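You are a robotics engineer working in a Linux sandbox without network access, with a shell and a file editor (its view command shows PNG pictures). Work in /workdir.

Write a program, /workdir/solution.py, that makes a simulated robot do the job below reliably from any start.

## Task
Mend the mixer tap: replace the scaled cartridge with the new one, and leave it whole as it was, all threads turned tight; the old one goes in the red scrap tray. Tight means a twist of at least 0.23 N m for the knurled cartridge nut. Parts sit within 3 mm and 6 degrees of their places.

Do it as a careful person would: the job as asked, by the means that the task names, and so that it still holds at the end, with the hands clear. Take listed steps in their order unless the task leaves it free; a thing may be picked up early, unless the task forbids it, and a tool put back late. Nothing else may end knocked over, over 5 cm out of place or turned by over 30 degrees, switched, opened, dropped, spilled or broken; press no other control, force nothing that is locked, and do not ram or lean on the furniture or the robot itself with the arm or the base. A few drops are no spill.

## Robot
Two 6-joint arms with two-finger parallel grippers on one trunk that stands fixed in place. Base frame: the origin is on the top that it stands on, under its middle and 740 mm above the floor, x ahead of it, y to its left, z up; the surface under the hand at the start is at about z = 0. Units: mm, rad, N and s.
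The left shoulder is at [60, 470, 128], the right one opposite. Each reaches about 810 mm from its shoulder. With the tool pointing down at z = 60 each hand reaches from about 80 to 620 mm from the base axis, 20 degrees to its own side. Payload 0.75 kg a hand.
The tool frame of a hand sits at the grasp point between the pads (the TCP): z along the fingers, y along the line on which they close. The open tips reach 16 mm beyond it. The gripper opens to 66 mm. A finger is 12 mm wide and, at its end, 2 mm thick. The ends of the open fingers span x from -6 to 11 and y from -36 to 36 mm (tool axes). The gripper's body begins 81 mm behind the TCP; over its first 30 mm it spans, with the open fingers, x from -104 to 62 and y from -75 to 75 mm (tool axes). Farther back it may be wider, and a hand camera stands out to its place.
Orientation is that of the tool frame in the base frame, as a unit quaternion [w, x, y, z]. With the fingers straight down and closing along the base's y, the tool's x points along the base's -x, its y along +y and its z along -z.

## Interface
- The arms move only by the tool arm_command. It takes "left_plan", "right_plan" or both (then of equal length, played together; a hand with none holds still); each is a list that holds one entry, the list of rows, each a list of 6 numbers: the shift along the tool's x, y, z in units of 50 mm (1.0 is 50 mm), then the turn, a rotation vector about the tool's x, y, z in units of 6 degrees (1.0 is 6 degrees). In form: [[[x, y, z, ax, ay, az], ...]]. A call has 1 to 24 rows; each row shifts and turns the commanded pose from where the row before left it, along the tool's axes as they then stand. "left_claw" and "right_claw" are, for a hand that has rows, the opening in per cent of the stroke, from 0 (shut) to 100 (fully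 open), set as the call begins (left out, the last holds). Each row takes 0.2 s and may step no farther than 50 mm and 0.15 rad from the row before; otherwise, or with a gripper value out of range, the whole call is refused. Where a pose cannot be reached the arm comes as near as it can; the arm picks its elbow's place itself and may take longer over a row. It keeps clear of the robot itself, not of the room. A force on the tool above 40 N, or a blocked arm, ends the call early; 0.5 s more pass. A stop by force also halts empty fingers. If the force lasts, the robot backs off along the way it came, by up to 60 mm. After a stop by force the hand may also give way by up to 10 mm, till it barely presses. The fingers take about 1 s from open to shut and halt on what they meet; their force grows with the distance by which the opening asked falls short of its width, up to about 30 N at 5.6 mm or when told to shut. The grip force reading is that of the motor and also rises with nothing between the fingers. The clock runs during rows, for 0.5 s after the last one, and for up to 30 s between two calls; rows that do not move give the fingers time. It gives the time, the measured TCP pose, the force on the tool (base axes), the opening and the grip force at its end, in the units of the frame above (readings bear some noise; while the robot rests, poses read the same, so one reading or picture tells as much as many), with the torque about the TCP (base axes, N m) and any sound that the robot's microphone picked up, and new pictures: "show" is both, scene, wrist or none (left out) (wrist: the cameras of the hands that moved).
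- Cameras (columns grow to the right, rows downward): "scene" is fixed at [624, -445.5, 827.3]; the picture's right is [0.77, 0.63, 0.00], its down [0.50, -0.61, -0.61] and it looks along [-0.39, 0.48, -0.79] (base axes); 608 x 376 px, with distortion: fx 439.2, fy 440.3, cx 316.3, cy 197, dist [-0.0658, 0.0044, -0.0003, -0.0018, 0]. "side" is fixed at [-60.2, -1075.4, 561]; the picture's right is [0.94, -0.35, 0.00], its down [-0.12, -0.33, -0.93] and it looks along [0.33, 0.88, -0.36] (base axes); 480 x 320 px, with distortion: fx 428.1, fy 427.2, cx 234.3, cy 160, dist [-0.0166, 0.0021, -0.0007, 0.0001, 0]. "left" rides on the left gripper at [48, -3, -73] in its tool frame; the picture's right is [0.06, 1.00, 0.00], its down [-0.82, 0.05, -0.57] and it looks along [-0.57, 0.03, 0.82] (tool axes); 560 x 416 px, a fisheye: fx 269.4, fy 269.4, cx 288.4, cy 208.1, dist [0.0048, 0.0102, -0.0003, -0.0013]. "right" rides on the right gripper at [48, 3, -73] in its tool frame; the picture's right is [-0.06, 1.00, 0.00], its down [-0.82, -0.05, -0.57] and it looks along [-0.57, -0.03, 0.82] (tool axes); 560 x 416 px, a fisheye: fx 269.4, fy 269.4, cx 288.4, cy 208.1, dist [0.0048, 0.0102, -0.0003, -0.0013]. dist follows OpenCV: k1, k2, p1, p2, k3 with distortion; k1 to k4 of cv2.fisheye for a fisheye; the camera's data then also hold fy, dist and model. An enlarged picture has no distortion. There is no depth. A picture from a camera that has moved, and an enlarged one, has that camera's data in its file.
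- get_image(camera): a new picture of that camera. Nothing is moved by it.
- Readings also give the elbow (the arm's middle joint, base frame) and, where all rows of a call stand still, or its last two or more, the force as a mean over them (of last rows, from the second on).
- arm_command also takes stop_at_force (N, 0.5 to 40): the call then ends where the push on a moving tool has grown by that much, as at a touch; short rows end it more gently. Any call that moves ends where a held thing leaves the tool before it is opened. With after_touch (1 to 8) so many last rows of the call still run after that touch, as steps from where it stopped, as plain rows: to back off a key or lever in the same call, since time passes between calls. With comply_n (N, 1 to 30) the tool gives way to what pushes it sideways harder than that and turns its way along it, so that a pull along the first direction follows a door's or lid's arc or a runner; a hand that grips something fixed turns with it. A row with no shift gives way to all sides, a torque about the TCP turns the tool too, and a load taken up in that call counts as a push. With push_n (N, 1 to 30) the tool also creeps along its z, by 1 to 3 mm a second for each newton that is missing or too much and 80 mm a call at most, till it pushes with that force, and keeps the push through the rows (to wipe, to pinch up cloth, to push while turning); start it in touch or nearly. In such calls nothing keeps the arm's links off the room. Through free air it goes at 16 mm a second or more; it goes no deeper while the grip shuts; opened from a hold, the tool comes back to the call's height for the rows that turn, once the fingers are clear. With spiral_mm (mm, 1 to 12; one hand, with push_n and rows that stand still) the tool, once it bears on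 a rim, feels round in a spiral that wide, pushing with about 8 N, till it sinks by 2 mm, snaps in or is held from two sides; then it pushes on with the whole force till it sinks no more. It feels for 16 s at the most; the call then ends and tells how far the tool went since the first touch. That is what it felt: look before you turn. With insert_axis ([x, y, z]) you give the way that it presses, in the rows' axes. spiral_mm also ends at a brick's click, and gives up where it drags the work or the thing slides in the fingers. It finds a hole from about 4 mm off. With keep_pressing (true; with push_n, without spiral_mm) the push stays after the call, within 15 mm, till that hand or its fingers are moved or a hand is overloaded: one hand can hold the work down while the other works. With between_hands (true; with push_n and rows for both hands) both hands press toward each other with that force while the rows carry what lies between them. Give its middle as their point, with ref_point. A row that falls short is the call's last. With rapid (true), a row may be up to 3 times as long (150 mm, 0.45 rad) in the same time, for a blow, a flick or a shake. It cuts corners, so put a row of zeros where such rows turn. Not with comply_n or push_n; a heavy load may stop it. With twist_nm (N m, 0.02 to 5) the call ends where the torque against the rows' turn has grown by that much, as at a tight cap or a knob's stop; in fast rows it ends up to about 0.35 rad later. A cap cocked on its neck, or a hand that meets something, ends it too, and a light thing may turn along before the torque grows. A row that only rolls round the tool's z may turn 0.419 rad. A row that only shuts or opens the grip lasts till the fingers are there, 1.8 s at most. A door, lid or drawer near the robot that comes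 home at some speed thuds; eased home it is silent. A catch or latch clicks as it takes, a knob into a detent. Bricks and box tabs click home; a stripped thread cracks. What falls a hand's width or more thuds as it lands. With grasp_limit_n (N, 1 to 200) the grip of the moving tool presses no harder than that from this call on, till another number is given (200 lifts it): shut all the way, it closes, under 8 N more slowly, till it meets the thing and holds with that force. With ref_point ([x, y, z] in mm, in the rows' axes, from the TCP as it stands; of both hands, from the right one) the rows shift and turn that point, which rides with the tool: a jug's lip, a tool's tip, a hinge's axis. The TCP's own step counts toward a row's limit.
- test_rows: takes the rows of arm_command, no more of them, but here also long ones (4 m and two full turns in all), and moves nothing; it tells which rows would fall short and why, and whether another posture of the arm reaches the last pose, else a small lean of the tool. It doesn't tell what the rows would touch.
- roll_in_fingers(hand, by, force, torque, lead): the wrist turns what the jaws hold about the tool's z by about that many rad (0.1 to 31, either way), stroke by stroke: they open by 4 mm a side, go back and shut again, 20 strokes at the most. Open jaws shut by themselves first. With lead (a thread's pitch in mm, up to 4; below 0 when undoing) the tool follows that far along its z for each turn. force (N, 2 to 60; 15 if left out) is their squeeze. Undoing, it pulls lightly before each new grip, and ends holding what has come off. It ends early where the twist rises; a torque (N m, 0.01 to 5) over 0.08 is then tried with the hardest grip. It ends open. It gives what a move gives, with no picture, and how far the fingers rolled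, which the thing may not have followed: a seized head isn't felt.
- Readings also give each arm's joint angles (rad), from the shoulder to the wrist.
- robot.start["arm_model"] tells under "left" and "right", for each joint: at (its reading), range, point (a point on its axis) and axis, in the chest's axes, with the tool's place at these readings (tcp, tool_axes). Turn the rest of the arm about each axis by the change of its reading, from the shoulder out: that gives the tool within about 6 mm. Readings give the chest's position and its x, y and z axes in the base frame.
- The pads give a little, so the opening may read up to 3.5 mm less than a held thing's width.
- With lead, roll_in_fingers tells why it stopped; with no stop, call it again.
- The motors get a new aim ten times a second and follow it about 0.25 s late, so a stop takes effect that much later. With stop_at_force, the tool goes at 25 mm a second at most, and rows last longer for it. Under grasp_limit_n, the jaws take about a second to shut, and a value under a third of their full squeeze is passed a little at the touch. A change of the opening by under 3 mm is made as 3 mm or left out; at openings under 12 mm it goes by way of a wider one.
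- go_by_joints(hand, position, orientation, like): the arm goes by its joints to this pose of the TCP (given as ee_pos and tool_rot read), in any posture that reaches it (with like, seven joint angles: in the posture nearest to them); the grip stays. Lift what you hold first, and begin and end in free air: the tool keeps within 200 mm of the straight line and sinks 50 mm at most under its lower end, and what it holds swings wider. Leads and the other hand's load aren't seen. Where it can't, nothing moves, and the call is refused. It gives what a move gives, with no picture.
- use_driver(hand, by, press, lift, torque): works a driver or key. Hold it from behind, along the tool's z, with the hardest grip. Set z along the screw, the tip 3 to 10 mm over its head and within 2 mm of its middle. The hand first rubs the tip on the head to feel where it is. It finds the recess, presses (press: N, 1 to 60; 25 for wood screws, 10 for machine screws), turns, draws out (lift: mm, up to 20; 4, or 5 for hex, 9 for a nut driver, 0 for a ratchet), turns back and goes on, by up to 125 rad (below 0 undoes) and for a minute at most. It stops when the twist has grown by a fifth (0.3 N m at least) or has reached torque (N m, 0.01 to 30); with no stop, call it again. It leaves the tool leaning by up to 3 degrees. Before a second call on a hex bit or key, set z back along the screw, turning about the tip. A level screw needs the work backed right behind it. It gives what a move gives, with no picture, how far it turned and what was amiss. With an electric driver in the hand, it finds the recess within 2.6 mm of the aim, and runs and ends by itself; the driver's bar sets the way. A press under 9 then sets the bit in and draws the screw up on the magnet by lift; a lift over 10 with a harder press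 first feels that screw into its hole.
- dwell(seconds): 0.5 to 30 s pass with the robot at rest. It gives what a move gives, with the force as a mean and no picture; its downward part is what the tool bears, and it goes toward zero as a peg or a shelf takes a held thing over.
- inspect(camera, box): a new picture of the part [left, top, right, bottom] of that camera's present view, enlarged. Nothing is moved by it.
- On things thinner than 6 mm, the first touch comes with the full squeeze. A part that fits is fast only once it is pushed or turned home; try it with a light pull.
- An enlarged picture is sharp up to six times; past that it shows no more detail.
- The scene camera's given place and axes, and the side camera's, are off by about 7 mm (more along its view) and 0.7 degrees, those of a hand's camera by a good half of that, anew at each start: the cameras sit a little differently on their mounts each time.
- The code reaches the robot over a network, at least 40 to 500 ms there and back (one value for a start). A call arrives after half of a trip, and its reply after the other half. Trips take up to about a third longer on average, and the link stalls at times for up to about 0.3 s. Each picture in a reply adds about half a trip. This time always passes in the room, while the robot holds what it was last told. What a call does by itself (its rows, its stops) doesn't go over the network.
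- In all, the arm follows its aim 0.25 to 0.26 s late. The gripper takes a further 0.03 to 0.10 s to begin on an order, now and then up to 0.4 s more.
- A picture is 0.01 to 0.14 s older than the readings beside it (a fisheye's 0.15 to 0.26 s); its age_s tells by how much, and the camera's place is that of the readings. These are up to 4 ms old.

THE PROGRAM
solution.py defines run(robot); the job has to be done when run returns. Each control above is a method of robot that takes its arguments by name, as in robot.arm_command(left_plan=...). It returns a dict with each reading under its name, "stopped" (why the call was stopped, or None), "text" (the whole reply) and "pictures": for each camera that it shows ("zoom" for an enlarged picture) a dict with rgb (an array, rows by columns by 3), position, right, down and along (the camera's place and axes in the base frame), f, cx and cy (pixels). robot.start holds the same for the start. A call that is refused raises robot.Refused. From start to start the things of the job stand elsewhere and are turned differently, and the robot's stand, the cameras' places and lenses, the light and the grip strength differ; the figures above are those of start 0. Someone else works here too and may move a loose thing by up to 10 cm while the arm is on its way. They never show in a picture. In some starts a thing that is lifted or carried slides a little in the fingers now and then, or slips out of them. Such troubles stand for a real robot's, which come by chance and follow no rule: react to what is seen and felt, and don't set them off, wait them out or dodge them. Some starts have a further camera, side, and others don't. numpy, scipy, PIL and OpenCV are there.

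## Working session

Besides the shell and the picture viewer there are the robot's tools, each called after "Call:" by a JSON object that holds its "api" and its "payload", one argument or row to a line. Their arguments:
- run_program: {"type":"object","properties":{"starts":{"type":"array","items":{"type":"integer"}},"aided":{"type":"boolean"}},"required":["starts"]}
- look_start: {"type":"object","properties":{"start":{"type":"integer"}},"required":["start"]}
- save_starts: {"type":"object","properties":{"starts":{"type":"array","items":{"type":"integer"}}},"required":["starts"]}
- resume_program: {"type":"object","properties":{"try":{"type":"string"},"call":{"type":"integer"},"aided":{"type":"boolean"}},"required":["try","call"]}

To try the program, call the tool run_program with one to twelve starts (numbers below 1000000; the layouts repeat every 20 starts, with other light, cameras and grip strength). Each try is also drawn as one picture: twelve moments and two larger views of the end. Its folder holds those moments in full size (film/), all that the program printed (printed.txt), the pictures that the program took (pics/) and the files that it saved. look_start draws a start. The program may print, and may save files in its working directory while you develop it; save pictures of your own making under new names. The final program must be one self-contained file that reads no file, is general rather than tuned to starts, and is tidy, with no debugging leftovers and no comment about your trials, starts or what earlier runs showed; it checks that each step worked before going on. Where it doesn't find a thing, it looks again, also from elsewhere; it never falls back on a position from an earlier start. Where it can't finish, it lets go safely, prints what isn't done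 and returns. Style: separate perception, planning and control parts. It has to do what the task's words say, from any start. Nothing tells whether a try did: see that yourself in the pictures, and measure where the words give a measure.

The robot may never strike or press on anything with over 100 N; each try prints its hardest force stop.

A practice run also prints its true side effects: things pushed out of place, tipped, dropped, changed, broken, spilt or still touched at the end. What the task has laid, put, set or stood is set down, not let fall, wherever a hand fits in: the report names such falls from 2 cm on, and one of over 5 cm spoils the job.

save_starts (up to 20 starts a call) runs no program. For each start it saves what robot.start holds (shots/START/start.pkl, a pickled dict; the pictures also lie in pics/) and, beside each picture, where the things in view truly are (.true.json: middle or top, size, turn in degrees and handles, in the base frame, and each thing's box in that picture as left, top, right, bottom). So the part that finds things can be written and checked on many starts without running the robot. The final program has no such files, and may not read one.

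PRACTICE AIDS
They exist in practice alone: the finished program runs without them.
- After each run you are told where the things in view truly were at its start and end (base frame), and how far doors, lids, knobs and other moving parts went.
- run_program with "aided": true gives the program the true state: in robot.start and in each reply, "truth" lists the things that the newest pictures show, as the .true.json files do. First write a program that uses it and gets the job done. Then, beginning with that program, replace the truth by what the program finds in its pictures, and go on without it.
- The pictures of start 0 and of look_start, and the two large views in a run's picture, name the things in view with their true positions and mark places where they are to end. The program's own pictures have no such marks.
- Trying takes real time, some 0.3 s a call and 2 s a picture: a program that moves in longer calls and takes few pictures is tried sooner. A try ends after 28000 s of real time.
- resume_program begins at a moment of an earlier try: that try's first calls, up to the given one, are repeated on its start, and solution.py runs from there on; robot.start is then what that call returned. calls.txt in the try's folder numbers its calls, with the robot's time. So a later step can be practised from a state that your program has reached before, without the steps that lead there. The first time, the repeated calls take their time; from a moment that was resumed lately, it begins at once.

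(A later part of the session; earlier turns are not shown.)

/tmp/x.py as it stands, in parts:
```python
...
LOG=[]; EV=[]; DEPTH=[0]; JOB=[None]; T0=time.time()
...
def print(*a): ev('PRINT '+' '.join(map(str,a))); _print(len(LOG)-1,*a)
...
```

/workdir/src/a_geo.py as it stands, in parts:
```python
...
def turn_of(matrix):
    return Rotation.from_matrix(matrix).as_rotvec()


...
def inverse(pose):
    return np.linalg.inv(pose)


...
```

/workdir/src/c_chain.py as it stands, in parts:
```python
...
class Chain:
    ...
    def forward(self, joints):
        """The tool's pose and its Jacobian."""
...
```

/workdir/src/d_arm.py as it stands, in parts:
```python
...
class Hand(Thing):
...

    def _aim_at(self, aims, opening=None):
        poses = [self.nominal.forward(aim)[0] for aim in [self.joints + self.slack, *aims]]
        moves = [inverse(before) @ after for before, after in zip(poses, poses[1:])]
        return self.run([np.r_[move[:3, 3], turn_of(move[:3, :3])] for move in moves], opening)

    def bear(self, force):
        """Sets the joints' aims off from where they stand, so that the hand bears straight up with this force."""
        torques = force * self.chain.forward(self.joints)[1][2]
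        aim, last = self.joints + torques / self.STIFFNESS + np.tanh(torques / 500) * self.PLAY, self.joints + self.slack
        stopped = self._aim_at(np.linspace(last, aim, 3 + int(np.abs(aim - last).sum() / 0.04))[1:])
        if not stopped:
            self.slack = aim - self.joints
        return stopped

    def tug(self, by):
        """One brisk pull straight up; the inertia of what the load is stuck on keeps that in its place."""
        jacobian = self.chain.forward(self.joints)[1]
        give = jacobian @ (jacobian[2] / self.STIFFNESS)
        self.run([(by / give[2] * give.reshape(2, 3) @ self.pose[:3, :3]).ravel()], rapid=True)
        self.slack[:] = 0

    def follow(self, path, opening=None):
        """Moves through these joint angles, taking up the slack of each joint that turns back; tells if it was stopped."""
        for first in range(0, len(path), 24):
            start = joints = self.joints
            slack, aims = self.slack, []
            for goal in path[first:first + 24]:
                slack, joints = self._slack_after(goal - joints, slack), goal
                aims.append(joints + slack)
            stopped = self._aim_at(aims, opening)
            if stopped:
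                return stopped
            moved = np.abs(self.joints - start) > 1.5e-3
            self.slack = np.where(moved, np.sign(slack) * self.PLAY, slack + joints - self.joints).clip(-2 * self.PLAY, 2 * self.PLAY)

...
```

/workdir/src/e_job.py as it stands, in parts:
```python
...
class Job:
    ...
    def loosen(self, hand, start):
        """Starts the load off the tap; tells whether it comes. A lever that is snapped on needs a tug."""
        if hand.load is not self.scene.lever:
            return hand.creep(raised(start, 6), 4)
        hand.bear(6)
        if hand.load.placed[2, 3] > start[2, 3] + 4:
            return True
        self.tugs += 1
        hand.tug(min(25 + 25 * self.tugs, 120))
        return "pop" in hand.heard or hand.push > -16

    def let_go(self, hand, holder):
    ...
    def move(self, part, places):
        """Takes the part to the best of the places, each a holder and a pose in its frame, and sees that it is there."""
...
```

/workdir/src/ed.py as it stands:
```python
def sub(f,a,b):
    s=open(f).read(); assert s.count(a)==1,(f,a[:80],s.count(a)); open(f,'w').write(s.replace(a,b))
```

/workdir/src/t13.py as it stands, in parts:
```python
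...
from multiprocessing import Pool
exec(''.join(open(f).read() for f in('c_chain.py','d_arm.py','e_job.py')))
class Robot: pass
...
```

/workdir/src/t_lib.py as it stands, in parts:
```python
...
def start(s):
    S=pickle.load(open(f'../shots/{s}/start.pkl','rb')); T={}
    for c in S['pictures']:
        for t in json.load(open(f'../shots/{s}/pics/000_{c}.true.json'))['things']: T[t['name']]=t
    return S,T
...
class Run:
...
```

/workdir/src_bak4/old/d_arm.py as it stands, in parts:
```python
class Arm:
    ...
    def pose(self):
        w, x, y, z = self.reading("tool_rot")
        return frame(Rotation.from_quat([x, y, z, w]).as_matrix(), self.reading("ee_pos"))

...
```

View /workdir/runs/039_start87/film.png

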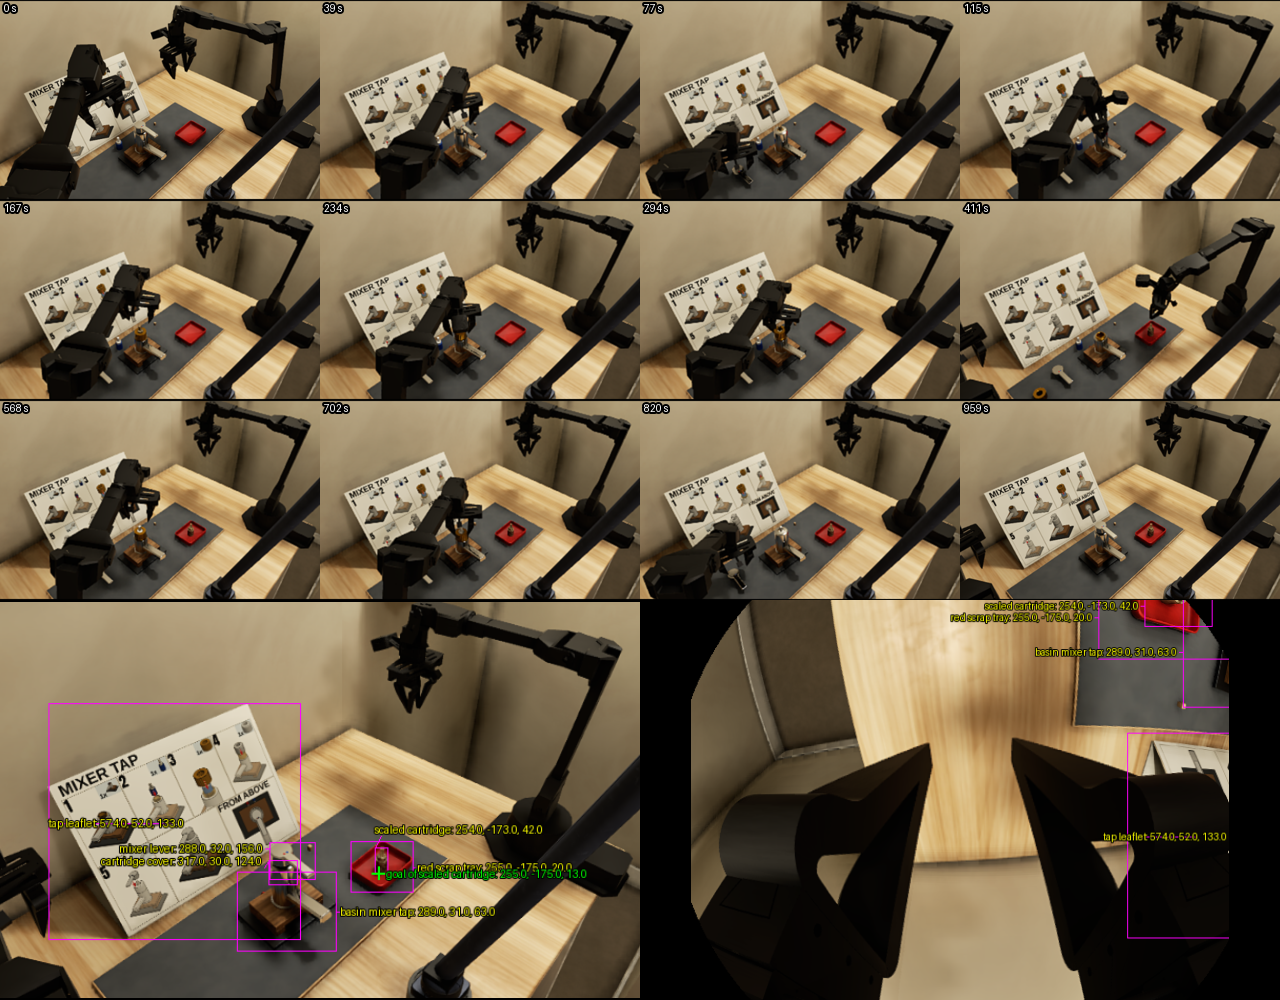

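```bash
cd /workdir/runs; for d in 035_* 039_*; do echo -n "$d: "; grep -A2 'tug(' $d/trace.txt | grep -v '!!' | tr -s ' ' | tr '\n' '|' | cut -c1-200; echo; done; cat ../src/t_lib.py
```

```text
035_start72: 21 tug(50) [ 6.5 -9.3 225.8]|25 creep [ 0. -0.7 184.6] True: 11.6/19/7.8 1.0/17/2.0 0.7/7/0.3 1.1/2/0.8 0.7/-0/1.1|27 travel(left hand,[-38. 158.6 86.1]) miss [-1.8 -0.6 -1.4 0.1 0. -0.1] q [ 0.94 0.0

035_start73: 21 tug(50) [ 5.9 -9.7 225.9]|25 creep [ -0. -0.6 184.9] True: 12.4/17/7.6 2.0/17/2.2 0.2/7/0.3 0.6/2/1.0 0.7/1/0.8|27 travel(left hand,[ 61.4 158.9 88. ]) miss [ 0.1 -0.4 -1.5 -0.1 0.1 -0.2] q [ 0.75 

035_start74: 23 tug(50) [ 6.5 -7.4 219.6]|26 creep [ -0.2 -0.4 185.1] True: 9.3/17/7.1 0.9/16/2.2 1.7/7/0.3 0.7/0/0.9|28 travel(left hand,[ 61.9 278.2 81.3]) miss [-0.9 1. -2.3 0.5 0.1 -0. ] q [ 0.8 -0.1 2.22 -0.0

035_start75: 24 tug(50) [ 4.5 -5. 177.6]|25 creep [ 0.6 -0.1 184.8] False: 5.5/-29/2.0[F-13] 8.9/-12/3.2|

035_start76: 22 tug(50) [ 5.2 -10.1 226.4]|25 creep [ -0.2 -0.8 184.8] True: 12.3/19/7.7 0.4/17/2.1 0.9/9/0.4 0.5/-0/0.9|27 travel(left hand,[ 41.4 258.8 86.9]) miss [-0.3 1. -1.8 0.4 0.2 0.6] q [ 0.56 0.01 2.05 -

035_start77: 21 tug(50) [ 8.8 -7. 222.8]|23 creep [ 1.9 1.9 184.9] True: 11.4/15/7.7 0.9/11/1.7 0.6/0/0.5|25 travel(left hand,[ 2.5 278.4 86.8]) miss [ 0.1 1.3 -1.6 0.4 0.2 0.1] q [ 0.39 -0.09 2.17 0. 1.1 -0.17]|

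035_start78: 20 tug(50) [ 6.2 -8.8 223. ]|23 creep [ 0.1 -0.3 184.7] True: 12.8/16/7.4 3.2/16/2.0[F-10] 1.3/7/0.7[F-10] 0.6/-1/0.8|25 travel(left hand,[ 60.4 199.5 86.4]) miss [-0.8 -0.5 -0. 0.2 -0.1 -0.3] q [ 0.9

035_start79: 22 tug(50) [ 7.8 -3. 221. ]|25 creep [ 0.6 0.1 184.8] True: 10.3/19/7.2 1.9/19/2.0[F-9] 1.3/10/0.5[F-10] 0.5/-1/1.1[F-10]|28 travel(left hand,[-40.5 280. 81.1]) miss [ 0.1 -0.1 -0.7 0.2 0.1 0.2] q [ 0

035_start80: 21 tug(50) [ 2.4 -1.9 223.2]|25 creep [ 0.9 0.3 184.9] True: 6.3/17/7.2 5.3/23/2.5 1.1/15/0.8 0.4/6/0.9 0.8/-1/2.0|27 travel(left hand,[-41.7 280. 85.8]) miss [ 0.6 1.8 -5. 0.7 0.4 -0.1] q [ 0.74 -0.2

035_start81: 23 tug(50) [ 5.3 -7.7 224.2]|27 creep [ 0. -0.5 184.6] True: 10.1/18/7.7 2.3/16/1.9[F-10] 0.7/7/0.4[F-10] 0.9/4/0.2 0.9/-3/1.2|29 travel(left hand,[-38.5 218.8 85.7]) miss [-1.7 -2.6 -1.5 -0.2 0.4 0.3

035_start82: 22 tug(50) [ 5.4 -5.1 222. ]|26 creep [ 0.6 0.7 184.9] True: 11.8/17/7.2 0.4/22/2.3 0.7/12/0.4 1.0/2/0.9 0.5/1/1.2|28 travel(left hand,[-41.9 220.4 84.9]) miss [-1.4 -0.2 -0.6 0.2 0.2 -0.1] q [ 0.9 -0

035_start83: 
039_start84: 21 tug(50) [ 5.7 -9.5 225.7]|26 creep [ 0.5 -0.1 184.8] True: 13.3/21/7.3 2.6/19/1.9[F-10] 2.0/9/0.6[F-9] 0.4/2/0.8 0.3/2/0.9 0.7/-3/1.7|28 travel(left hand,[-40.6 239.6 84.5]) miss [-0.9 -1.2 -1. -0.

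039_start85: 22 tug(50) [ 6.8 -5.9 223.9]|26 creep [ 0.2 -0.4 184.7] True: 8.9/20/7.6 2.0/19/2.0 0.4/9/0.5 0.3/4/0.6 0.6/-2/1.7|28 travel(left hand,[ 61.9 258.6 83.2]) miss [ 1.2 1.2 -1.6 0.7 -0.3 -0.1] q [0.51 0.

039_start86: 22 tug(50) [ 9. -5.8 224.1]|26 creep [ 0.2 -0.2 184.8] True: 10.8/18/7.6 1.4/16/2.0 1.0/5/0.4[F-9] 0.5/2/0.8 0.5/1/0.8|28 travel(left hand,[ 62.6 279.4 85.5]) miss [-0.8 -0.9 -3. 0.4 0. -0.2] q [ 0.45

039_start87: 22 tug(50) [ 7.9 -6.8 224.4]|26 creep [ 0.4 -0. 184.7] True: 11.4/19/7.6 2.3/18/2.1 0.8/8/0.3 0.2/2/1.0 0.5/-2/1.8|28 travel(left hand,[ 61.1 159. 84.3]) miss [ 0.1 1.6 -3.2 0.3 0.1 0.2] q [ 0.74 0.25

039_start88: 23 tug(50) [ 6.8 -6.5 227.8]|27 creep [ 0.8 0.2 184.7] True: 10.9/22/7.9 1.4/23/2.3[F-9] 0.6/12/0.4 1.7/6/0.6 0.8/-2/2.4[F-9]|29 travel(left hand,[-39.4 259.1 84.9]) miss [-0.7 -0.8 -2.7 0.3 0.4 0. ] 

039_start89: 22 tug(50) [ 6.8 -8.9 225.8]|26 creep [ 0.8 -0.3 184.7] True: 13.3/18/7.6 1.9/18/2.3 0.2/8/0.3 1.2/3/0.4 0.6/-1/1.4|28 travel(left hand,[ 60.1 219.7 87.3]) miss [-0.6 -0.2 -2.6 0.2 0.4 -0.1] q [ 0.54 

039_start90: 21 tug(50) [ 2.6 -6.8 223.6]|24 creep [ 0.8 0.4 184.3] True: 10.7/18/7.0 1.4/20/2.3[F-10] 1.1/9/0.3 1.5/1/1.1|26 travel(left hand,[ 18.8 220.1 85.8]) miss [ 0.4 2.2 -3.1 0.4 0.6 -0.2] q [ 0.88 0.04 2.

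039_start91: 21 tug(50) [ 5.1 -8.6 223.1]|25 creep [ 0. -0.5 184.7] True: 10.3/14/7.1 1.6/15/2.1[F-10] 0.8/4/0.3[F-11] 0.7/3/0.4 0.6/-2/0.7|27 travel(left hand,[ 41.5 158.2 88.1]) miss [-1.3 -0.3 -1.4 0.1 0.4 0.1]

039_start92: 21 tug(50) [ 7.1 -5. 222.2]|25 creep [ 0.2 0.1 184.8] True: 9.8/14/7.2 1.3/17/2.4 0.4/8/0.4 0.8/4/0.5 0.7/0/1.0|27 travel(left hand,[-38. 159.6 87. ]) miss [-0.2 -1.8 -1.1 0. -0.1 -0.5] q [ 0.96 0.08 

039_start93: 22 tug(50) [ 6.6 -7.4 224.5]|25 creep [ 0.2 -0.8 184.8] True: 10.4/17/7.5 0.4/16/1.8 0.7/6/0.2 0.9/-0/0.7|27 travel(left hand,[ 61. 158.5 86.5]) miss [-0.7 -0.4 0.8 0.1 0.1 -0.3] q [ 0.75 0.25 1.73 -0

039_start94: 21 tug(50) [ 4.7 -9.4 224.9]|25 creep [ 0.4 -0.5 184.7] True: 12.8/21/8.2 1.7/22/1.9 1.4/11/0.4[F-9] 1.1/2/1.0 0.4/1/1.2|27 travel(left hand,[ 59.1 279.5 83.6]) miss [ 0.4 1.2 -2.7 0.8 0.1 0.4] q [ 0.

039_start95: 26 tug(50) [ 4.3 -6.1 180.5]|27 creep [ -0.1 -0.9 184.9] False: 6.1/-27/2.1[F-13] 9.5/-12/3.6|

import sys,pickle,json,time,glob; sys.path.insert(0,'../dev')
exec(''.join(open('/workdir/src/'+f).read() for f in('a_geo.py','b_see.py','b_shapes.py','b_scene.py')))
from mont import mont
np.set_printoptions(precision=2,suppress=True,linewidth=200)
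def overlay(pic,camera,targets,things,scale=1,gamma=.8,view=None):
    v=view or View(pic); im=cv2.resize(np.clip(255*(pic['rgb']/255)**gamma,0,255).astype(np.uint8),None,fx=scale,fy=scale,interpolation=cv2.INTER_CUBIC)
    for t in targets:
        for e,_ in visible_edges(t,camera,things):
            uv=v.project(carry(inverse(camera.placed)@t.placed,e[:,0]))
            for u in uv[v.shows(uv)]: cv2.circle(im,tuple(np.round(((u+.5)*scale-.5)*8).astype(int).tolist()),9,(0,255,0),-1,cv2.LINE_AA,3)
    return im
def start(s):
    S=pickle.load(open(f'../shots/{s}/start.pkl','rb')); T={}
    for c in S['pictures']:
        for t in json.load(open(f'../shots/{s}/pics/000_{c}.true.json'))['things']: T[t['name']]=t
    return S,T
def rpose(r,h): w,x,y,z=r[h+'_tool_rot']; return frame(Rotation.from_quat([x,y,z,w]).as_matrix(),r[h+'_ee_pos'])
class Run:
    def __init__(s,name):
        a,b=(name.split('_')+['*'])[:2]; s.dir=sorted(glob.glob(f'/workdir/runs/{int(a):03d}_start{b}'))[0]
        s.LOG,s.EV=pickle.load(open(s.dir+'/log.pkl','rb'))
    def pic(s,i):
        c,p=list(s.LOG[i][2]['pictures'].items())[0]; return s.LOG[i][1].get('camera',c),dict(p,rgb=cv2.imdecode(p['rgb'],1))
    def state(s,i,after=True):
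        """scene + camera as known after (or before) the work on picture i"""
        if after:
            j=i
            while j+1<len(s.LOG) and s.LOG[j+1][0]=='inspect' and s.LOG[j][0]=='get_image': j+=1
            E=[e for e in s.EV if e[0]==j and e[1].strip().startswith(('measure','locate'))]; S=E[-1][2] if E else s.LOG[i][3]
        else: S=s.LOG[i][3]
        sc=Scene(); N={t.name:t for t in vars(sc).values() if isinstance(t,Thing)}; cams={}
        for h in('left','right'):
            H=N[h+' hand']=Thing(h+' hand',Shape(),S[h+' hand'][0]); H.opening=S[h+' hand'][2]; cams[h]=Thing('camera',Shape(),S[h+' hand'][1],H)
        sc.things=[N[n] for n in S if not n.endswith('hand')]
        for t in sc.things: t.pose,t.parent=S[t.name][0],N.get(S[t.name][1])
        sc.N=N
        return sc,cams[s.LOG[i][1]['camera']]
    def view(s,i,cam):
        v=View(s.pic(i)[1])
        for o in finger_outlines(cam.parent.opening): v.cover(carry(inverse(cam.pose),loop(o,3)[None,:,0]),0.012)
        return v
    def show(s,i,w=600,raw=False):
        sc,cam=s.state(i); p=s.pic(i)[1]
        return overlay(p,cam,[] if raw else sc.things,sc.things,w/p['rgb'].shape[1],view=s.view(i,cam))
    def truth(s,i):
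        return {t['name']:t for t in s.LOG[i][2].get('truth',[])}
```

```bash
cd /workdir/src; cat > k2.py <<'E'
from t_lib import *
for n,idx in (('39_95',(25,26,27,28)),('35_75',(23,24,25)),('39_94',(20,21))):
    R=Run(n)
    for i in idx:
        l=R.LOG[i]; print(n,i,l[0],str({k:(np.round(v,2).tolist() if isinstance(v,list) else v) for k,v in l[1].items()})[:200]); print('    ',' | '.join(x for x in l[2]['text'].split('\n') if not x.startswith(('right','chest','left_elb','left_joint')))[:520])
E
python3 k2.py; grep -A8 'tug(' ../runs/039_start95/trace.txt | tail -3 | cut -c1-150; sed -n 25,32p ../runs/039_start95/calls.txt | cut -c1-200
```

```text
39_95 25 arm_command {'left_plan': [[[-0.06, -0.01, -0.12, 0.08, -0.13, -0.02], [-0.06, -0.01, -0.12, 0.08, -0.13, -0.02]]]}
     clock: 45.1 | left_ee_pos: [316.7, 19.0, 168.0] | left_tool_rot: [0.082, 0.228, 0.97, -0.035] | left_contact_force: [6.1, -10.5, -9.6] | left_wrist_torque: [0.4, -0.04, 0.02] | left_opening: 39.1 | left_finger_force: 32.8 | left joints allow a turn about the tool's z of: [3.665, -2.443]
39_95 26 arm_command {'left_plan': [[[-0.32, -0.06, -0.97, 0.51, -1.03, -0.06]]], 'rapid': True}
     clock: 46.0 | left_ee_pos: [319.9, 14.8, 181.4] | left_tool_rot: [0.097, 0.229, 0.967, -0.045] | left_contact_force: [15.0, -30.6, -12.8] | left_wrist_torque: [0.33, 0.28, -0.04] | left_opening: 39.1 | left_finger_force: 33.0 | left joints allow a turn about the tool's z of: [3.665, -2.443] | heard: pop
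39_95 27 arm_command {'left_plan': [[[0.02, 0.0, -0.09, -0.02, 0.09, -0.0], [0.02, 0.01, -0.07, -0.04, 0.08, -0.01], [0.02, 0.01, -0.07, -0.04, 0.08, -0.01]]]}
     clock: 47.2 | left_ee_pos: [321.4, 12.5, 196.2] | left_tool_rot: [0.105, 0.229, 0.966, -0.056] | left_contact_force: [0.4, 0.7, 2.1] | left_wrist_torque: [-0.1, 0.05, 0.01] | left_opening: 39.1 | left_finger_force: 32.8 | left joints allow a turn about the tool's z of: [3.665, -2.443] | stops so far: 1, the hardest at 40 N | stopped in row 3 (left hand): the force on the tool passed its limit at 40 N (the readings are from after the stop); the commanded pose is now the measured one
39_95 28 arm_command {'left_plan': [[[-0.03, -0.01, -0.11, 0.01, -0.01, 0.02], [-0.02, -0.0, -0.1, 0.0, -0.01, 0.01]]]}
     clock: 48.3 | left_ee_pos: [320.9, 13.8, 200.7] | left_tool_rot: [0.102, 0.231, 0.966, -0.052] | left_contact_force: [-4.3, 9.2, -3.7] | left_wrist_torque: [0.03, 0.12, 0.02] | left_opening: 39.1 | left_finger_force: 32.5 | left joints allow a turn about the tool's z of: [3.665, -2.443] | stops so far: 1, the hardest at 40 N
35_75 23 arm_command {'left_plan': [[[-0.05, -0.01, -0.13, 0.08, -0.12, -0.02], [-0.05, -0.01, -0.13, 0.08, -0.12, -0.02]]]}
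     clock: 35.8 | left_ee_pos: [316.5, 19.0, 166.9] | left_tool_rot: [0.085, 0.226, 0.97, -0.03] | left_contact_force: [3.5, -6.2, -13.0] | left_wrist_torque: [-0.22, 0.1, -0.03] | left_opening: 39.2 | left_finger_force: 33.2 | left joints allow a turn about the tool's z of: [3.665, -2.269]
35_75 24 arm_command {'left_plan': [[[-0.32, -0.05, -0.97, 0.52, -1.05, -0.05]]], 'rapid': True}
     clock: 36.6 | left_ee_pos: [319.0, 14.9, 178.6] | left_tool_rot: [0.101, 0.228, 0.968, -0.035] | left_contact_force: [14.8, -31.8, -12.8] | left_wrist_torque: [0.38, 0.3, 0.05] | left_opening: 39.2 | left_finger_force: 32.8 | left joints allow a turn about the tool's z of: [3.665, -2.269] | heard: pop
35_75 25 arm_command {'left_plan': [[[0.01, 0.02, -0.09, 0.02, 0.11, -0.02], [0.02, 0.02, -0.07, 0.0, 0.1, -0.01], [0.02, 0.02, -0.07, 0.0, 0.1, -0.01]]]}
     clock: 37.9 | left_ee_pos: [321.9, 13.8, 195.3] | left_tool_rot: [0.107, 0.225, 0.967, -0.046] | left_contact_force: [0.7, -2.0, 4.0] | left_wrist_torque: [0.27, 0.24, 0.02] | left_opening: 39.2 | left_finger_force: 33.2 | left joints allow a turn about the tool's z of: [3.665, -2.269] | stops so far: 1, the hardest at 40 N | stopped in row 3 (left hand): the force on the tool passed its limit at 40 N (the readings are from after the stop); the commanded pose is now the measured one
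39_94 20 arm_command {'left_plan': [[[-0.03, 0.01, -0.15, 0.12, -0.11, -0.03], [-0.03, 0.01, -0.15, 0.12, -0.11, -0.03], [-0.03, 0.01, -0.15, 0.12, -0.11, -0.03]]]}
     clock: 34.9 | left_ee_pos: [222.1, -17.6, 163.9] | left_tool_rot: [0.057, 0.244, 0.968, 0.02] | left_contact_force: [2.4, -10.2, -5.4] | left_wrist_torque: [0.21, -0.01, 0.07] | left_opening: 39.2 | left_finger_force: 33.1 | left joints allow a turn about the tool's z of: [3.84, -2.269]
39_94 21 arm_command {'left_plan': [[[-0.24, -0.06, -0.98, 0.73, -0.87, -0.1]]], 'rapid': True}
     clock: 35.8 | left_ee_pos: [227.2, -26.3, 223.6] | left_tool_rot: [0.098, 0.244, 0.964, -0.039] | left_contact_force: [-0.7, -0.8, -5.7] | left_wrist_torque: [-0.24, 0.04, -0.07] | left_opening: 39.2 | left_finger_force: 32.2 | left joints allow a turn about the tool's z of: [3.84, -2.269] | heard: pop
31   travel(left hand,[ 60.8 158.5  86.5]) miss [-0.3  0.5 -0.9 -0.   0.1 -0.3] q [ 0.72  0.21  1.79  0.03  0.96 -0.27]
33   creep [ 60. 160.  23.] True: 0.6/42/0.3 0.5/17/0.2 0.2/-0/0.3
38   creep [ 60.  160.    8.5] False: 0.2/14/0.3 1.1/8/0.1 1.0/3/0.5 1.1/2/0.4[F12] 1.2/2/0.6[F15]
25 45.1 s arm_command
26 46.0 s arm_command
27 47.2 s arm_command
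28 48.3 s arm_command
29 49.4 s arm_command
30 55.0 s arm_command
31 56.9 s arm_command
32 58.2 s arm_command
```

```bash
cd /workdir; cp solution.py /tmp/sol_keep.py; cat > solution.py <<'E'
def run(robot):
    print(robot.start['text'][:600])
    for c in ('scene','side','left'):
        try: robot.get_image(camera=c)
        except Exception as e: print(c,e)
    r=robot.dwell(seconds=1.0); print(r['text'][:500])
    robot.inspect(camera='left',box=[180,120,400,340])
E
```

```text
(no output)
```

Call:
{"api": "resume_program", "payload": {
  "try": "039_start95",
  "call": 26,
  "aided": true
}}

```text
start 95: the program ran to its end; ended at 49 s after 5 calls; force stops 0; side effects: mixer lever is still touched; picture: runs/040_start95/film.png
truly, at the start (base frame, mm): new cartridge middle [415.0, -1.0, 38.0], turned 121.0 degrees; cartridge cover middle [320.0, 30.0, 124.0], turned -90.0 degrees; mixer lever middle [291.0, 30.0, 156.0], turned -90.0 degrees; mixer scrap top [255.0, -175.0, 13.0], turned -90.0 degrees; basin mixer tap middle [292.0, 30.0, 63.0], turned -90.0 degrees; red scrap tray middle [255.0, -175.0, 20.0], turned -90.0 degrees; grey work board middle [310.0, 30.0, 11.0], turned -90.0 degrees; tap leaflet middle [585.0, 49.0, 133.0], turned -92.0 degrees
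truly, at the end (base frame, mm): new cartridge middle [415.0, -1.0, 38.0], turned 121.0 degrees; cartridge cover middle [323.0, 26.0, 126.0], turned -91.0 degrees; mixer lever middle [295.0, 26.0, 170.0], turned -91.0 degrees; mixer scrap top [255.0, -175.0, 13.0], turned -90.0 degrees; basin mixer tap middle [293.0, 29.0, 66.0], turned -91.0 degrees; grey work board middle [310.0, 30.0, 11.0], turned -90.0 degrees; red scrap tray middle [255.0, -175.0, 20.0], turned -90.0 degrees; tap leaflet middle [585.0, 49.0, 133.0], turned -92.0 degrees
clock: 46.0
left_ee_pos: [319.9, 14.9, 181.5]
left_tool_rot: [0.097, 0.229, 0.967, -0.045]
left_contact_force: [15.7, -30.3, -13.5]
left_wrist_torque: [0.3, 0.19, 0.01]
left_opening: 39.1
left_finger_force: 32.5
left_joint angles: [1.084, 0.456, 0.0, 1.098, -0.086, 1.395, 0.625]
left_elbow: [147.1, 306.0, 371.0]
right_ee_pos: [393.1, -412.9, 241.0]
right_tool_rot: [-0.018, -0.047, 0.998, 0.029]
right_contact_force: [4.2, 1.6, 1.1]
right_wrist_torque: [-0.06, 0.14, 0.02]
right_opening: 66.0
right_finger_force: 0.1
right_joint angles: [0.134, -0.051, 0.0, 1.588, 0.061, 1.635, 0.042]
right_elbow:
clock: 48.4
left_ee_pos: [320.0, 14.4, 183.4]
left_tool_rot: [0.098, 0.23, 0.967, -0.046]
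left_contact_force: [16.0, -32.1, -10.9]
left_mean force: [16.3, -32.79, -10.96]
left_wrist_torque: [0.34, 0.26, 0.01]
left_opening: 39.1
left_finger_force: 32.7
left_joint angles: [1.086, 0.452, 0.0, 1.096, -0.087, 1.393, 0.623]
left_elbow: [146.0, 307.0, 372.1]
right_ee_pos: [393.0, -413.0, 241.1]
right_tool_rot: [-0.018, -0.047, 0.998, 0.029]
right_contact_force: [3.8, 1.5, 0.9]
right_mean force: [4.18,
```

```bash
cd /workdir; cp /tmp/sol_keep.py solution.py; ls runs/040_start95/pics; python3 - <<'E'
import cv2,glob,numpy as np
fs=sorted(glob.glob('/workdir/runs/040_start95/pics/*.png'))
ims=[cv2.imread(f) for f in fs][-4:]
ims=[cv2.resize(i,(int(i.shape[1]*480/i.shape[0]),480)) for i in ims]
W=1500; rows=[np.hstack(ims[:2]),np.hstack(ims[2:])]
W=max(r.shape[1] for r in rows); rows=[np.pad(r,((0,0),(0,W-r.shape[1]),(0,0))) for r in rows]
cv2.imwrite('/workdir/v/a.png',np.vstack(rows)); print(fs[-4:])
E
```

```text
035_scene.json
035_scene.png
036_side.json
036_side.png
037_left.json
037_left.png
039_zoom.json
039_zoom.png
['/workdir/runs/040_start95/pics/035_scene.png', '/workdir/runs/040_start95/pics/036_side.png', '/workdir/runs/040_start95/pics/037_left.png', '/workdir/runs/040_start95/pics/039_zoom.png']
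```

View /workdir/v/a.png

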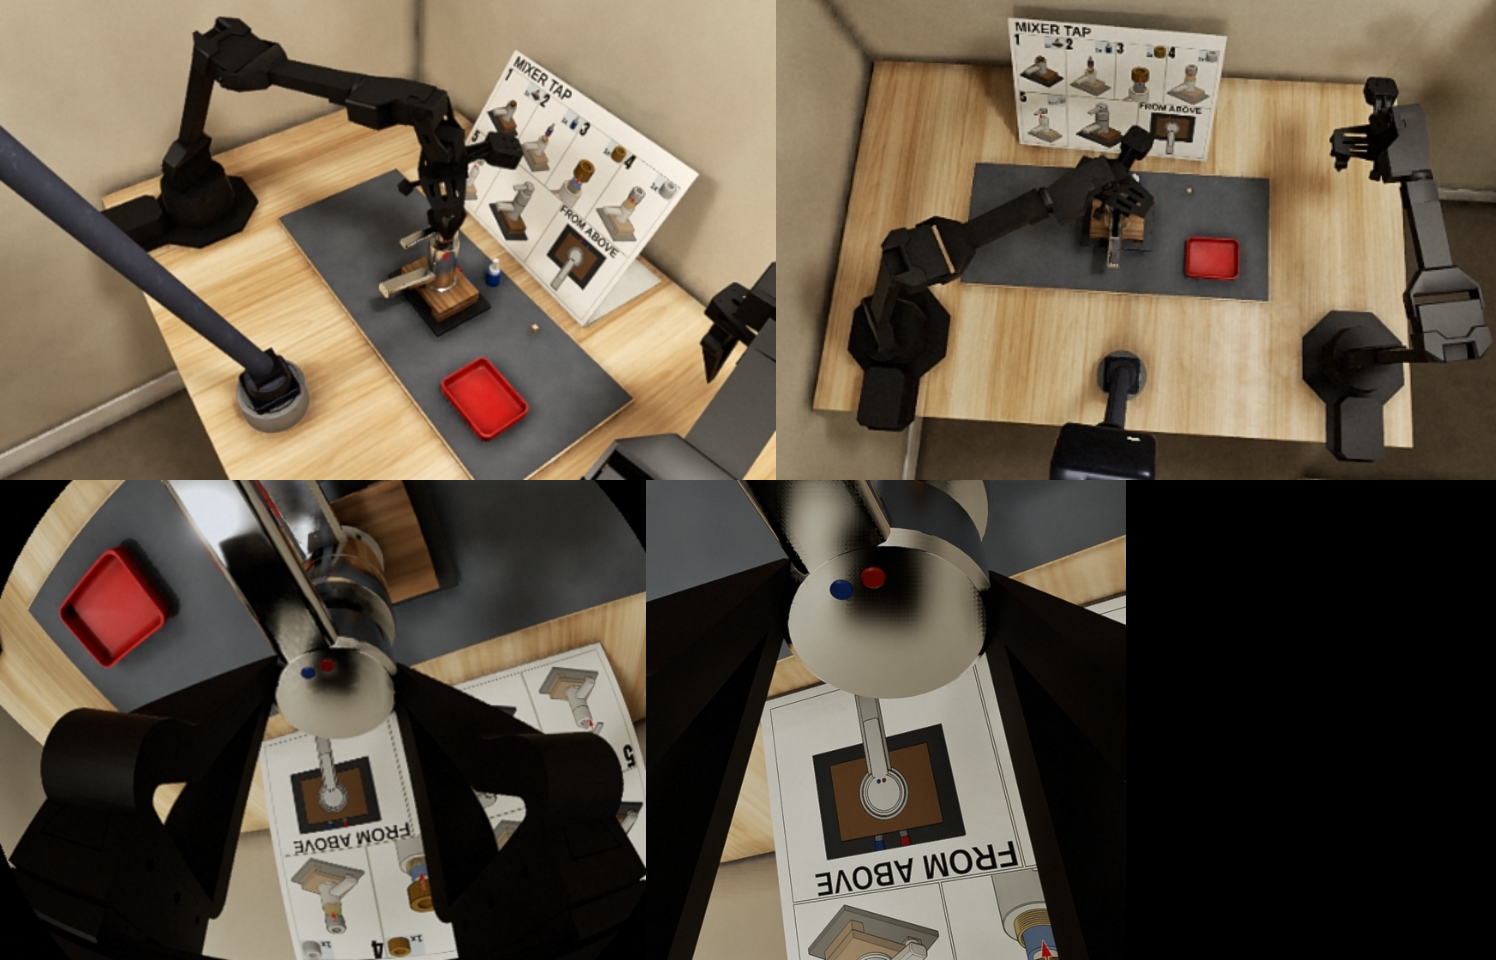

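```bash
cd /workdir/src; cat ed.py sh.py crop.py; python3 - <<'E'
from ed import sub
sub('d_arm.py','''    def _aim_at(self, aims, opening=None):
        poses = [self.nominal.forward(aim)[0] for aim in [self.joints + self.slack, *aims]]
        moves = [inverse(before) @ after for before, after in zip(poses, poses[1:])]
        return self.run([np.r_[move[:3, 3], turn_of(move[:3, :3])] for move in moves], opening)
''','''    def _aim_at(self, aims, opening=None, **options):
        """Leads the joints' aims through these angles; tells if it was stopped."""
        poses = [self.nominal.forward(aim)[0] for aim in [self.joints + self.slack, *aims]]
        moves = [inverse(before) @ after for before, after in zip(poses, poses[1:])]
        stopped = self.run([np.r_[move[:3, 3], turn_of(move[:3, :3])] for move in moves], opening, **options)
        if not stopped:
            self.slack = aims[-1] - self.joints
        return stopped
''')
sub('d_arm.py','''        stopped = self._aim_at(np.linspace(last, aim, 3 + int(np.abs(aim - last).sum() / 0.04))[1:])
        if not stopped:
            self.slack = aim - self.joints
        return stopped
''','''        return self._aim_at(np.linspace(last, aim, 3 + int(np.abs(aim - last).sum() / 0.04))[1:])
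''')
sub('d_arm.py','''        jacobian = self.chain.forward(self.joints)[1]
        give = jacobian @ (jacobian[2] / self.STIFFNESS)
        self.run([(by / give[2] * give.reshape(2, 3) @ self.pose[:3, :3]).ravel()], rapid=True)
        self.slack[:] = 0
''','''        lift = self.chain.forward(self.joints)[1][2]
        give = lift / self.STIFFNESS
        self._aim_at([self.joints + self.slack + by * give / (lift @ give)], rapid=True)
''')
sub('d_arm.py','''np.sign(slack) * self.PLAY, slack + joints - self.joints).clip(-2 * self.PLAY, 2 * self.PLAY)''','''np.sign(slack) * self.PLAY, self.slack).clip(-2 * self.PLAY, 2 * self.PLAY)''')
sub('e_job.py','''        return "pop" in hand.heard or hand.push > -16
''','''        free = "pop" in hand.heard or hand.push > -16
        hand.bear(0)
        return free
''')
E
grep -n "new cartridge\|old cartridge" ../runs/039_start93/trace.txt | grep measure | cut -c1-120 | tail -12; cat ../shots/1000/pics/000_scene.true.json | head -c 1500
```

```text
def sub(f,a,b):
    s=open(f).read(); assert s.count(a)==1,(f,a[:80],s.count(a)); open(f,'w').write(s.replace(a,b))
from t_lib import *
# usage: sh.py cols width run:i,i,ir run:i ...
cols=int(sys.argv[1]); w=int(sys.argv[2]); ims=[]; L=[]
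for a in sys.argv[3:]:
    n,I=a.split(':'); R=Run(n); I=I.split(',')
    if I==['z']: I=[str(i) for i,l in enumerate(R.LOG) if l[0]=='inspect']
    ims+=[R.show(int(i.strip('r')),w,'r' in i) for i in I]; L+=[n+':'+i for i in I]
mont(ims,cols,w,labels=L)
from t_lib import *
# crop.py part cols width run:i[r],...  : pictures cut round the part
name=sys.argv[1]; cols=int(sys.argv[2]); w=int(sys.argv[3]); ims=[]; L=[]
for a in sys.argv[4:]:
    n,I=a.split(':'); R=Run(n)
    for s in I.split(','):
        i=int(s.strip('r')); sc,cam=R.state(i); t=getattr(sc,name); p=R.pic(i)[1]; v=R.view(i,cam)
        m=carry(inverse(cam.placed)@t.placed,t.shape.middle); c=v.project(m); h=v.focal[0]*(60 if name=='lever' else 36)/np.linalg.norm(m); k=w/2/h
        im=overlay(p,cam,[] if 'r' in s else [t],sc.things,k,gamma=.65,view=v)
        ims.append(cv2.getRectSubPix(im,(w,w),tuple((c*k).tolist()))); L.append(n+':'+s)
mont(ims,cols,w,labels=L)
29:6   measure new cartridge 0.33 [134.1  21.8  21.5] y178 t90.0 d[0. 0. 0. 0. 0. 0.]
30:6   measure new cartridge 0.41 [104.7 -23.9  21.5] y97 t90.0 d[0. 0. 0. 0. 0. 0.]
31:6   measure new cartridge 0.37 [134.1  24.2  21.5] y-178 t90.0 d[0. 0. 0. 0. 0. 0.]
156:181       measure old cartridge 0.75 [  0.1  -0.2 101.7] y2 t0.6 d[ 0.2 -0.4  0.7  0.6 -0.2  2.4]
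159:184       measure old cartridge 0.83 [ -0.1   0.9 100.7] y2 t0.7 d[-0.2  1.1 -1.   0.1  0.3 -0.8]
168:204   measure old cartridge 0.72 [ -66.3 -205.    70. ] y-30 t1.3 d[-0.7  0.9 -1.5 -0.3 -0.9 -0. ] inhand [0.7 0.6 5
175:220   measure old cartridge 0.86 [ -61.  -206.9   14.3] y-33 t0.3 d[ 3.8 -1.8  0.  -0.  -0.  -3.8]
182:227       measure new cartridge 0.87 [89.9 25.4  9. ] y49 t0.0 d[-0.5  0.1  0.   0.   0.  -0.9]
185:231       measure new cartridge 0.91 [89.8 25.5  9. ] y47 t0.0 d[-0.1  0.1  0.   0.   0.  -1.5]
191:243   measure new cartridge 0.94 [  2.4  -0.8 140.2] y-90 t0.2 d[-0.3  0.5  1.1 -0.4  0.1  0. ] inhand [1.7 0.1 6.9]
195:247     measure new cartridge 0.83 [  0.4  -0.5 127.8] y-90 t0.2 d[ 0.1  0.1 -0.9 -0.1 -0.1 -0. ] inhand [1.9 0.1 6.
202:268   measure new cartridge 0.87 [  1.1  -0.  101.6] y-92 t0.5 d[-0.1  0.3  1.1  0.4  0.3 -1.6]
{"time_s": 0.0, "things": [{"name": "new cartridge", "centre": [387.0, 181.0, 38.0], "size": [25.0, 25.0, 58.0], "yaw": 24.0, "tilt": 0, "foot_top_z": [9.0, 67.0], "box": [402, 184, 415, 207]}, {"name": "cartridge cover", "centre": [370.0, -20.0, 124.0], "size": [48.0, 48.0, 34.0], "yaw": -90.0, "tilt": 0, "foot_top_z": [107.0, 141.0], "box": [350, 215, 377, 240]}, {"name": "mixer lever", "centre": [341.0, -20.0, 156.0], "size": [40.0, 98.0, 22.0], "yaw": -90.0, "tilt": 0, "foot_top_z": [145.0, 167.0], "box": [325, 190, 376, 224]}, {"name": "mixer scrap", "top": [305.0, -225.0, 13.0], "size": [104.0, 79.0], "yaw": -90.0}, {"name": "red scrap tray", "centre": [305.0, -225.0, 20.0], "size": [110.0, 85.0, 22.0], "yaw": -90.0, "tilt": 0, "foot_top_z": [9.0, 31.0], "box": [239, 288, 308, 357]}, {"name": "basin mixer tap", "centre": [342.0, -20.0, 63.0], "size": [150.0, 167.0, 108.0], "yaw": -90.0, "tilt": 0, "foot_top_z": [9.0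, 117.0], "box": [309, 209, 400, 300]}, {"name": "grey work board", "centre": [360.0, -20.0, 11.0], "size": [660.0, 280.0, 22.0], "yaw": -90.0, "tilt": 0, "foot_top_z": [0.0, 22.0], "box": [194, 149, 472, 401]}, {"name": "tap leaflet", "centre": [639.0, -6.0, 133.0], "size": [420.0, 193.0, 265.0], "yaw": -90.0, "tilt": 0, "foot_top_z": [0.0, 265.0], "box": [397, 156, 598, 401]}]}
```

```bash
cd /workdir/src; python3 crop.py new 4 380 39_93:227r,243r,247r,268r; cp ../v/a.png ../v/b.png; python3 crop.py old 4 380 39_93:181r,184r,204r,220r; python3 - <<'E'
import cv2,numpy as np
a,b=cv2.imread('/workdir/v/a.png'),cv2.imread('/workdir/v/b.png')
c=cv2.imread('/workdir/runs/040_start95/pics/035_scene.png')
cv2.imwrite('/workdir/v/a.png',np.vstack([a,b]))
E
ls ../v | head -50; ls ../runs | head -60 | tr '\n' ' '
```

```text
a.png
b.png
cal.pkl
002_start0 003_start16 004_start16 006_start16 007_start16 008_start16 009_start16 010_start16 011_start16 011_start3 012_start16 012_start3 013_start16 014_start16 015_start16 016_start16 017_start16 018_start16 019_start16 020_start16 021_start16 022_start16 023_start0 023_start11 023_start13 023_start16 024_start0 024_start11 024_start13 024_start16 025_start0 025_start11 025_start13 025_start16 026_start11 026_start16 026_start3 026_start5 027_start11 027_start14 027_start16 027_start17 027_start2 027_start3 027_start7 027_start8 028_start11 028_start14 028_start2 028_start8 029_start20 029_start21 029_start22 029_start24 029_start25 029_start26 029_start28 029_start29 029_start30 029_start31 
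```

View /workdir/v/a.png

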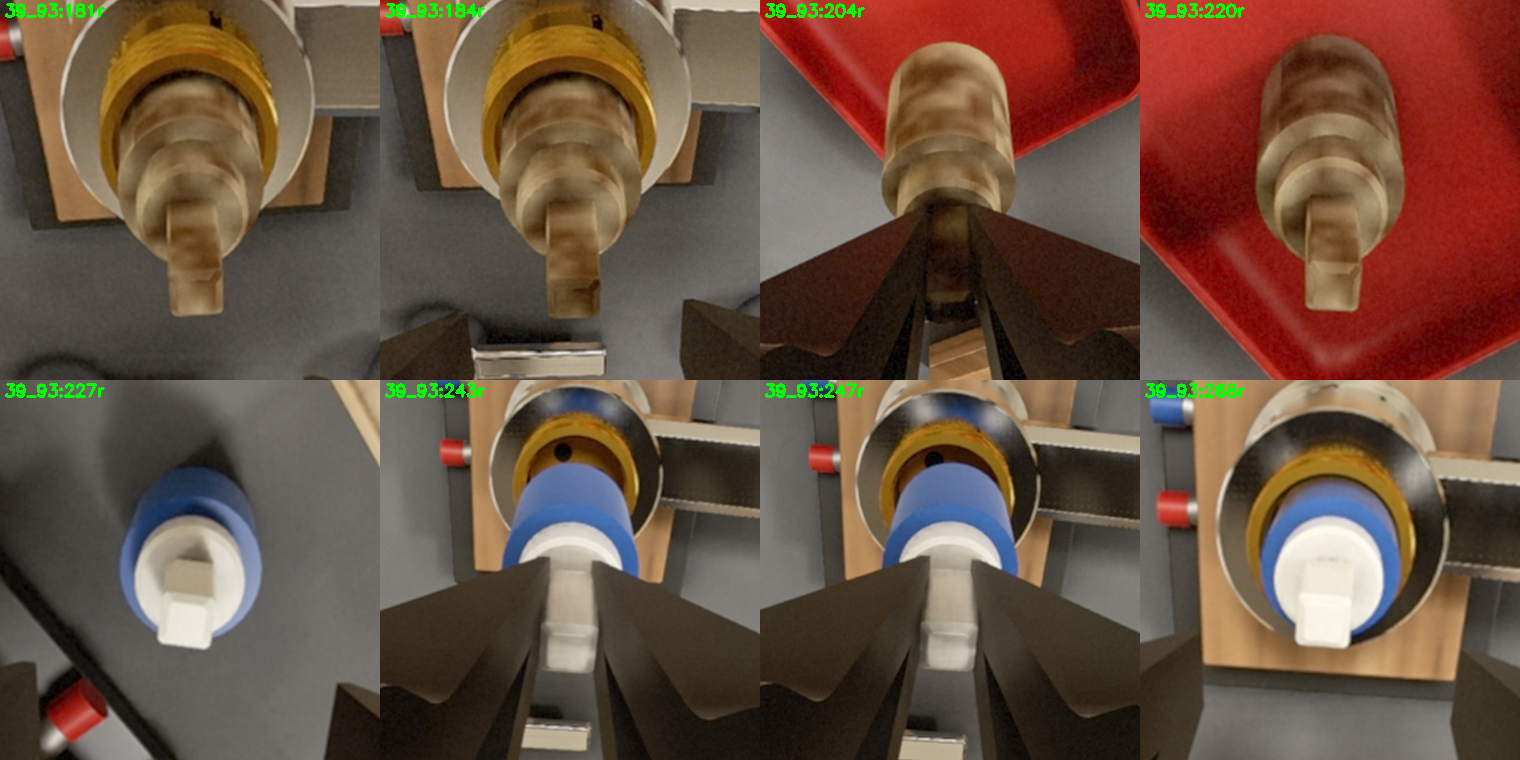

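```bash
cd /workdir/src; cat x5.py; ls ../runs | grep -E '^03[0-3]' | tr '\n' ' '; ls ../dev ../*.md ../notes* 2>/dev/null | head -80 | tr '\n' ' '; grep -h "recognise\|dropped" ../runs/033_*/trace.txt | grep cartridge | head -30 | cut -c1-120
```

```text
NAMES={'lever':'mixer lever','cover':'cartridge cover','nut':'knurled cartridge nut','old cartridge':'scaled cartridge','new cartridge':'new cartridge'}
def tru(name):
    for l in LOG[::-1][:3]:
        for x in l[2].get('truth',[]):
            if x['name']==NAMES[name]: return x
def jobrun(self):
    scene=self.scene; self.survey(); self.find(scene.tray); self.find(scene.new); rng=np.random.default_rng(int(abs(self.robot.start['left_ee_pos'][0])*100))
    for part in (scene.lever,scene.cover,scene.nut,scene.old,scene.new):
        def one():
            self.find(part)
            if part is scene.nut: self.unscrew()
            places=[(scene.tap,upright(part.seat*UP,y)) for y in part.turns] if part is scene.new else [(scene.tray,raised(s,4)) for s in turned([np.eye(4)])] if part is scene.old else plan_spots(scene,self.hands,part,turned([np.eye(4)],part.turns))
            hand=self.pick(part,places); holder,pose=plan_place(scene,hand,part,inverse(part.pose),places)[1]
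            path=plan_path(scene,hand,raised(holder.placed@pose,lift_from(part,holder,scene))@inverse(part.pose))
            k=max(1,int(len(path)*(rng.uniform(.05,.6) if part is scene.new else rng.uniform(.2,.9)))); hand.follow(path[:k]); at=part.placed[:3,3]
            hand.load=None; scene.forget(part); hand.follow(path[k:k+4],66); hand.creep(raised(hand.pose,max(10,200-hand.pose[2,3])),40); self.robot.dwell(seconds=3)
            self.robot.get_image(camera='scene'); t=tru(part.name)
            if t is None: self.travel(hand,plan_view(hand,at)); self.look(hand); t=tru(part.name)
            if t is None: _print(part.name,'from',at,'lost'); return
            p=carry(hand.base,t['centre']); I=[]
            for hand,dh in((self.hand_near(p),0),(self.hand_near(p),1.6)):
                g=plan_view(hand,p); g=frame(turn(dh*UP)@g[:3,:3],g[:3,3]) if abs(g[2,2])>.97 else g
                self.travel(hand,g,66); self.look(hand); hand.close_view(p,90 if part is scene.lever else 60); I.append(len(LOG)-1)
            t=tru(part.name) or t; _print(part.name[:5],at.round(),'->',carry(hand.base,t['centre']).round(),'tilt',t['tilt'],t['foot_top_z'],I)
            part.pose=upright([p[0],p[1],9]); scene.things.append(part)
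        self.attempt(one)
Job.run=jobrun
030_start24 030_start26 030_start29 031_start2 031_start24 031_start26 031_start29 032_start40 032_start41 032_start43 032_start45 032_start47 032_start48 032_start50 032_start51 032_start52 032_start53 032_start55 032_start59 033_start41 033_start43 033_start45 033_start46 033_start50 033_start52 033_start55 033_start56 033_start57 033_start58 ../dev: cams4.pkl core.py e1.py e2.py e3.py e4.py e5.py e6.py e7.py kin.py kinc.py mk.sh mont.py p1.py t_finger.py t_finger2.py t_finger3.py t_fric.py t_geo.py t_geo2.py xbase.py xper.py 6   recognise(camera,new cartridge) [ 30. 162.  25.] True
6   recognise(camera,new cartridge) [ 24. 138.  25.] True
221   recognise(camera,new cartridge) [  6. 177.  25.] True
6   recognise(camera,new cartridge) [-63. 183.  25.] True
6   recognise(camera,new cartridge) [-12. 186.  25.] True
6   recognise(camera,new cartridge) [-30. 120.  25.] True
250   recognise(camera,new cartridge) [ -42. -246.   25.] False
251   recognise(camera,new cartridge) [ -93. -246.   25.] False
252   recognise(camera,new cartridge) [ -72. -108.   25.] True
267   recognise(camera,new cartridge) [ -42. -165.   25.] True
289   recognise(camera,new cartridge) [ -39. -180.   25.] False
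290   recognise(camera,new cartridge) [ -93. -252.   25.] False
291   recognise(camera,new cartridge) [ -39. -252.   25.] False
295   recognise(camera,new cartridge) [ -42. -174.   25.] False
296   recognise(camera,new cartridge) [ -96. -249.   25.] False
297   recognise(camera,new cartridge) [ -45. -255.   25.] False
301   recognise(camera,new cartridge) [ -48. -198.   25.] False
305   recognise(camera,new cartridge) [ -48. -207.   25.] True
315   recognise(camera,new cartridge) [ -39. -183.   25.] False
316   recognise(camera,new cartridge) [ -93. -252.   25.] False
317   recognise(camera,new cartridge) [ -42. -252.   25.] False
321   recognise(camera,new cartridge) [ -42. -171.   25.] False
322   recognise(camera,new cartridge) [ -96. -249.   25.] False
323   recognise(camera,new cartridge) [ -42. -252.   25.] False
327   recognise(camera,new cartridge) [ -48. -198.   25.] False
331   recognise(camera,new cartridge) [ -45. -204.   25.] True
341   recognise(camera,new cartridge) [ -39. -180.   25.] False
342   recognise(camera,new cartridge) [ -93. -252.   25.] False
343   recognise(camera,new cartridge) [ -39. -252.   25.] False
347   recognise(camera,new cartridge) [ -42. -174.   25.] False
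```

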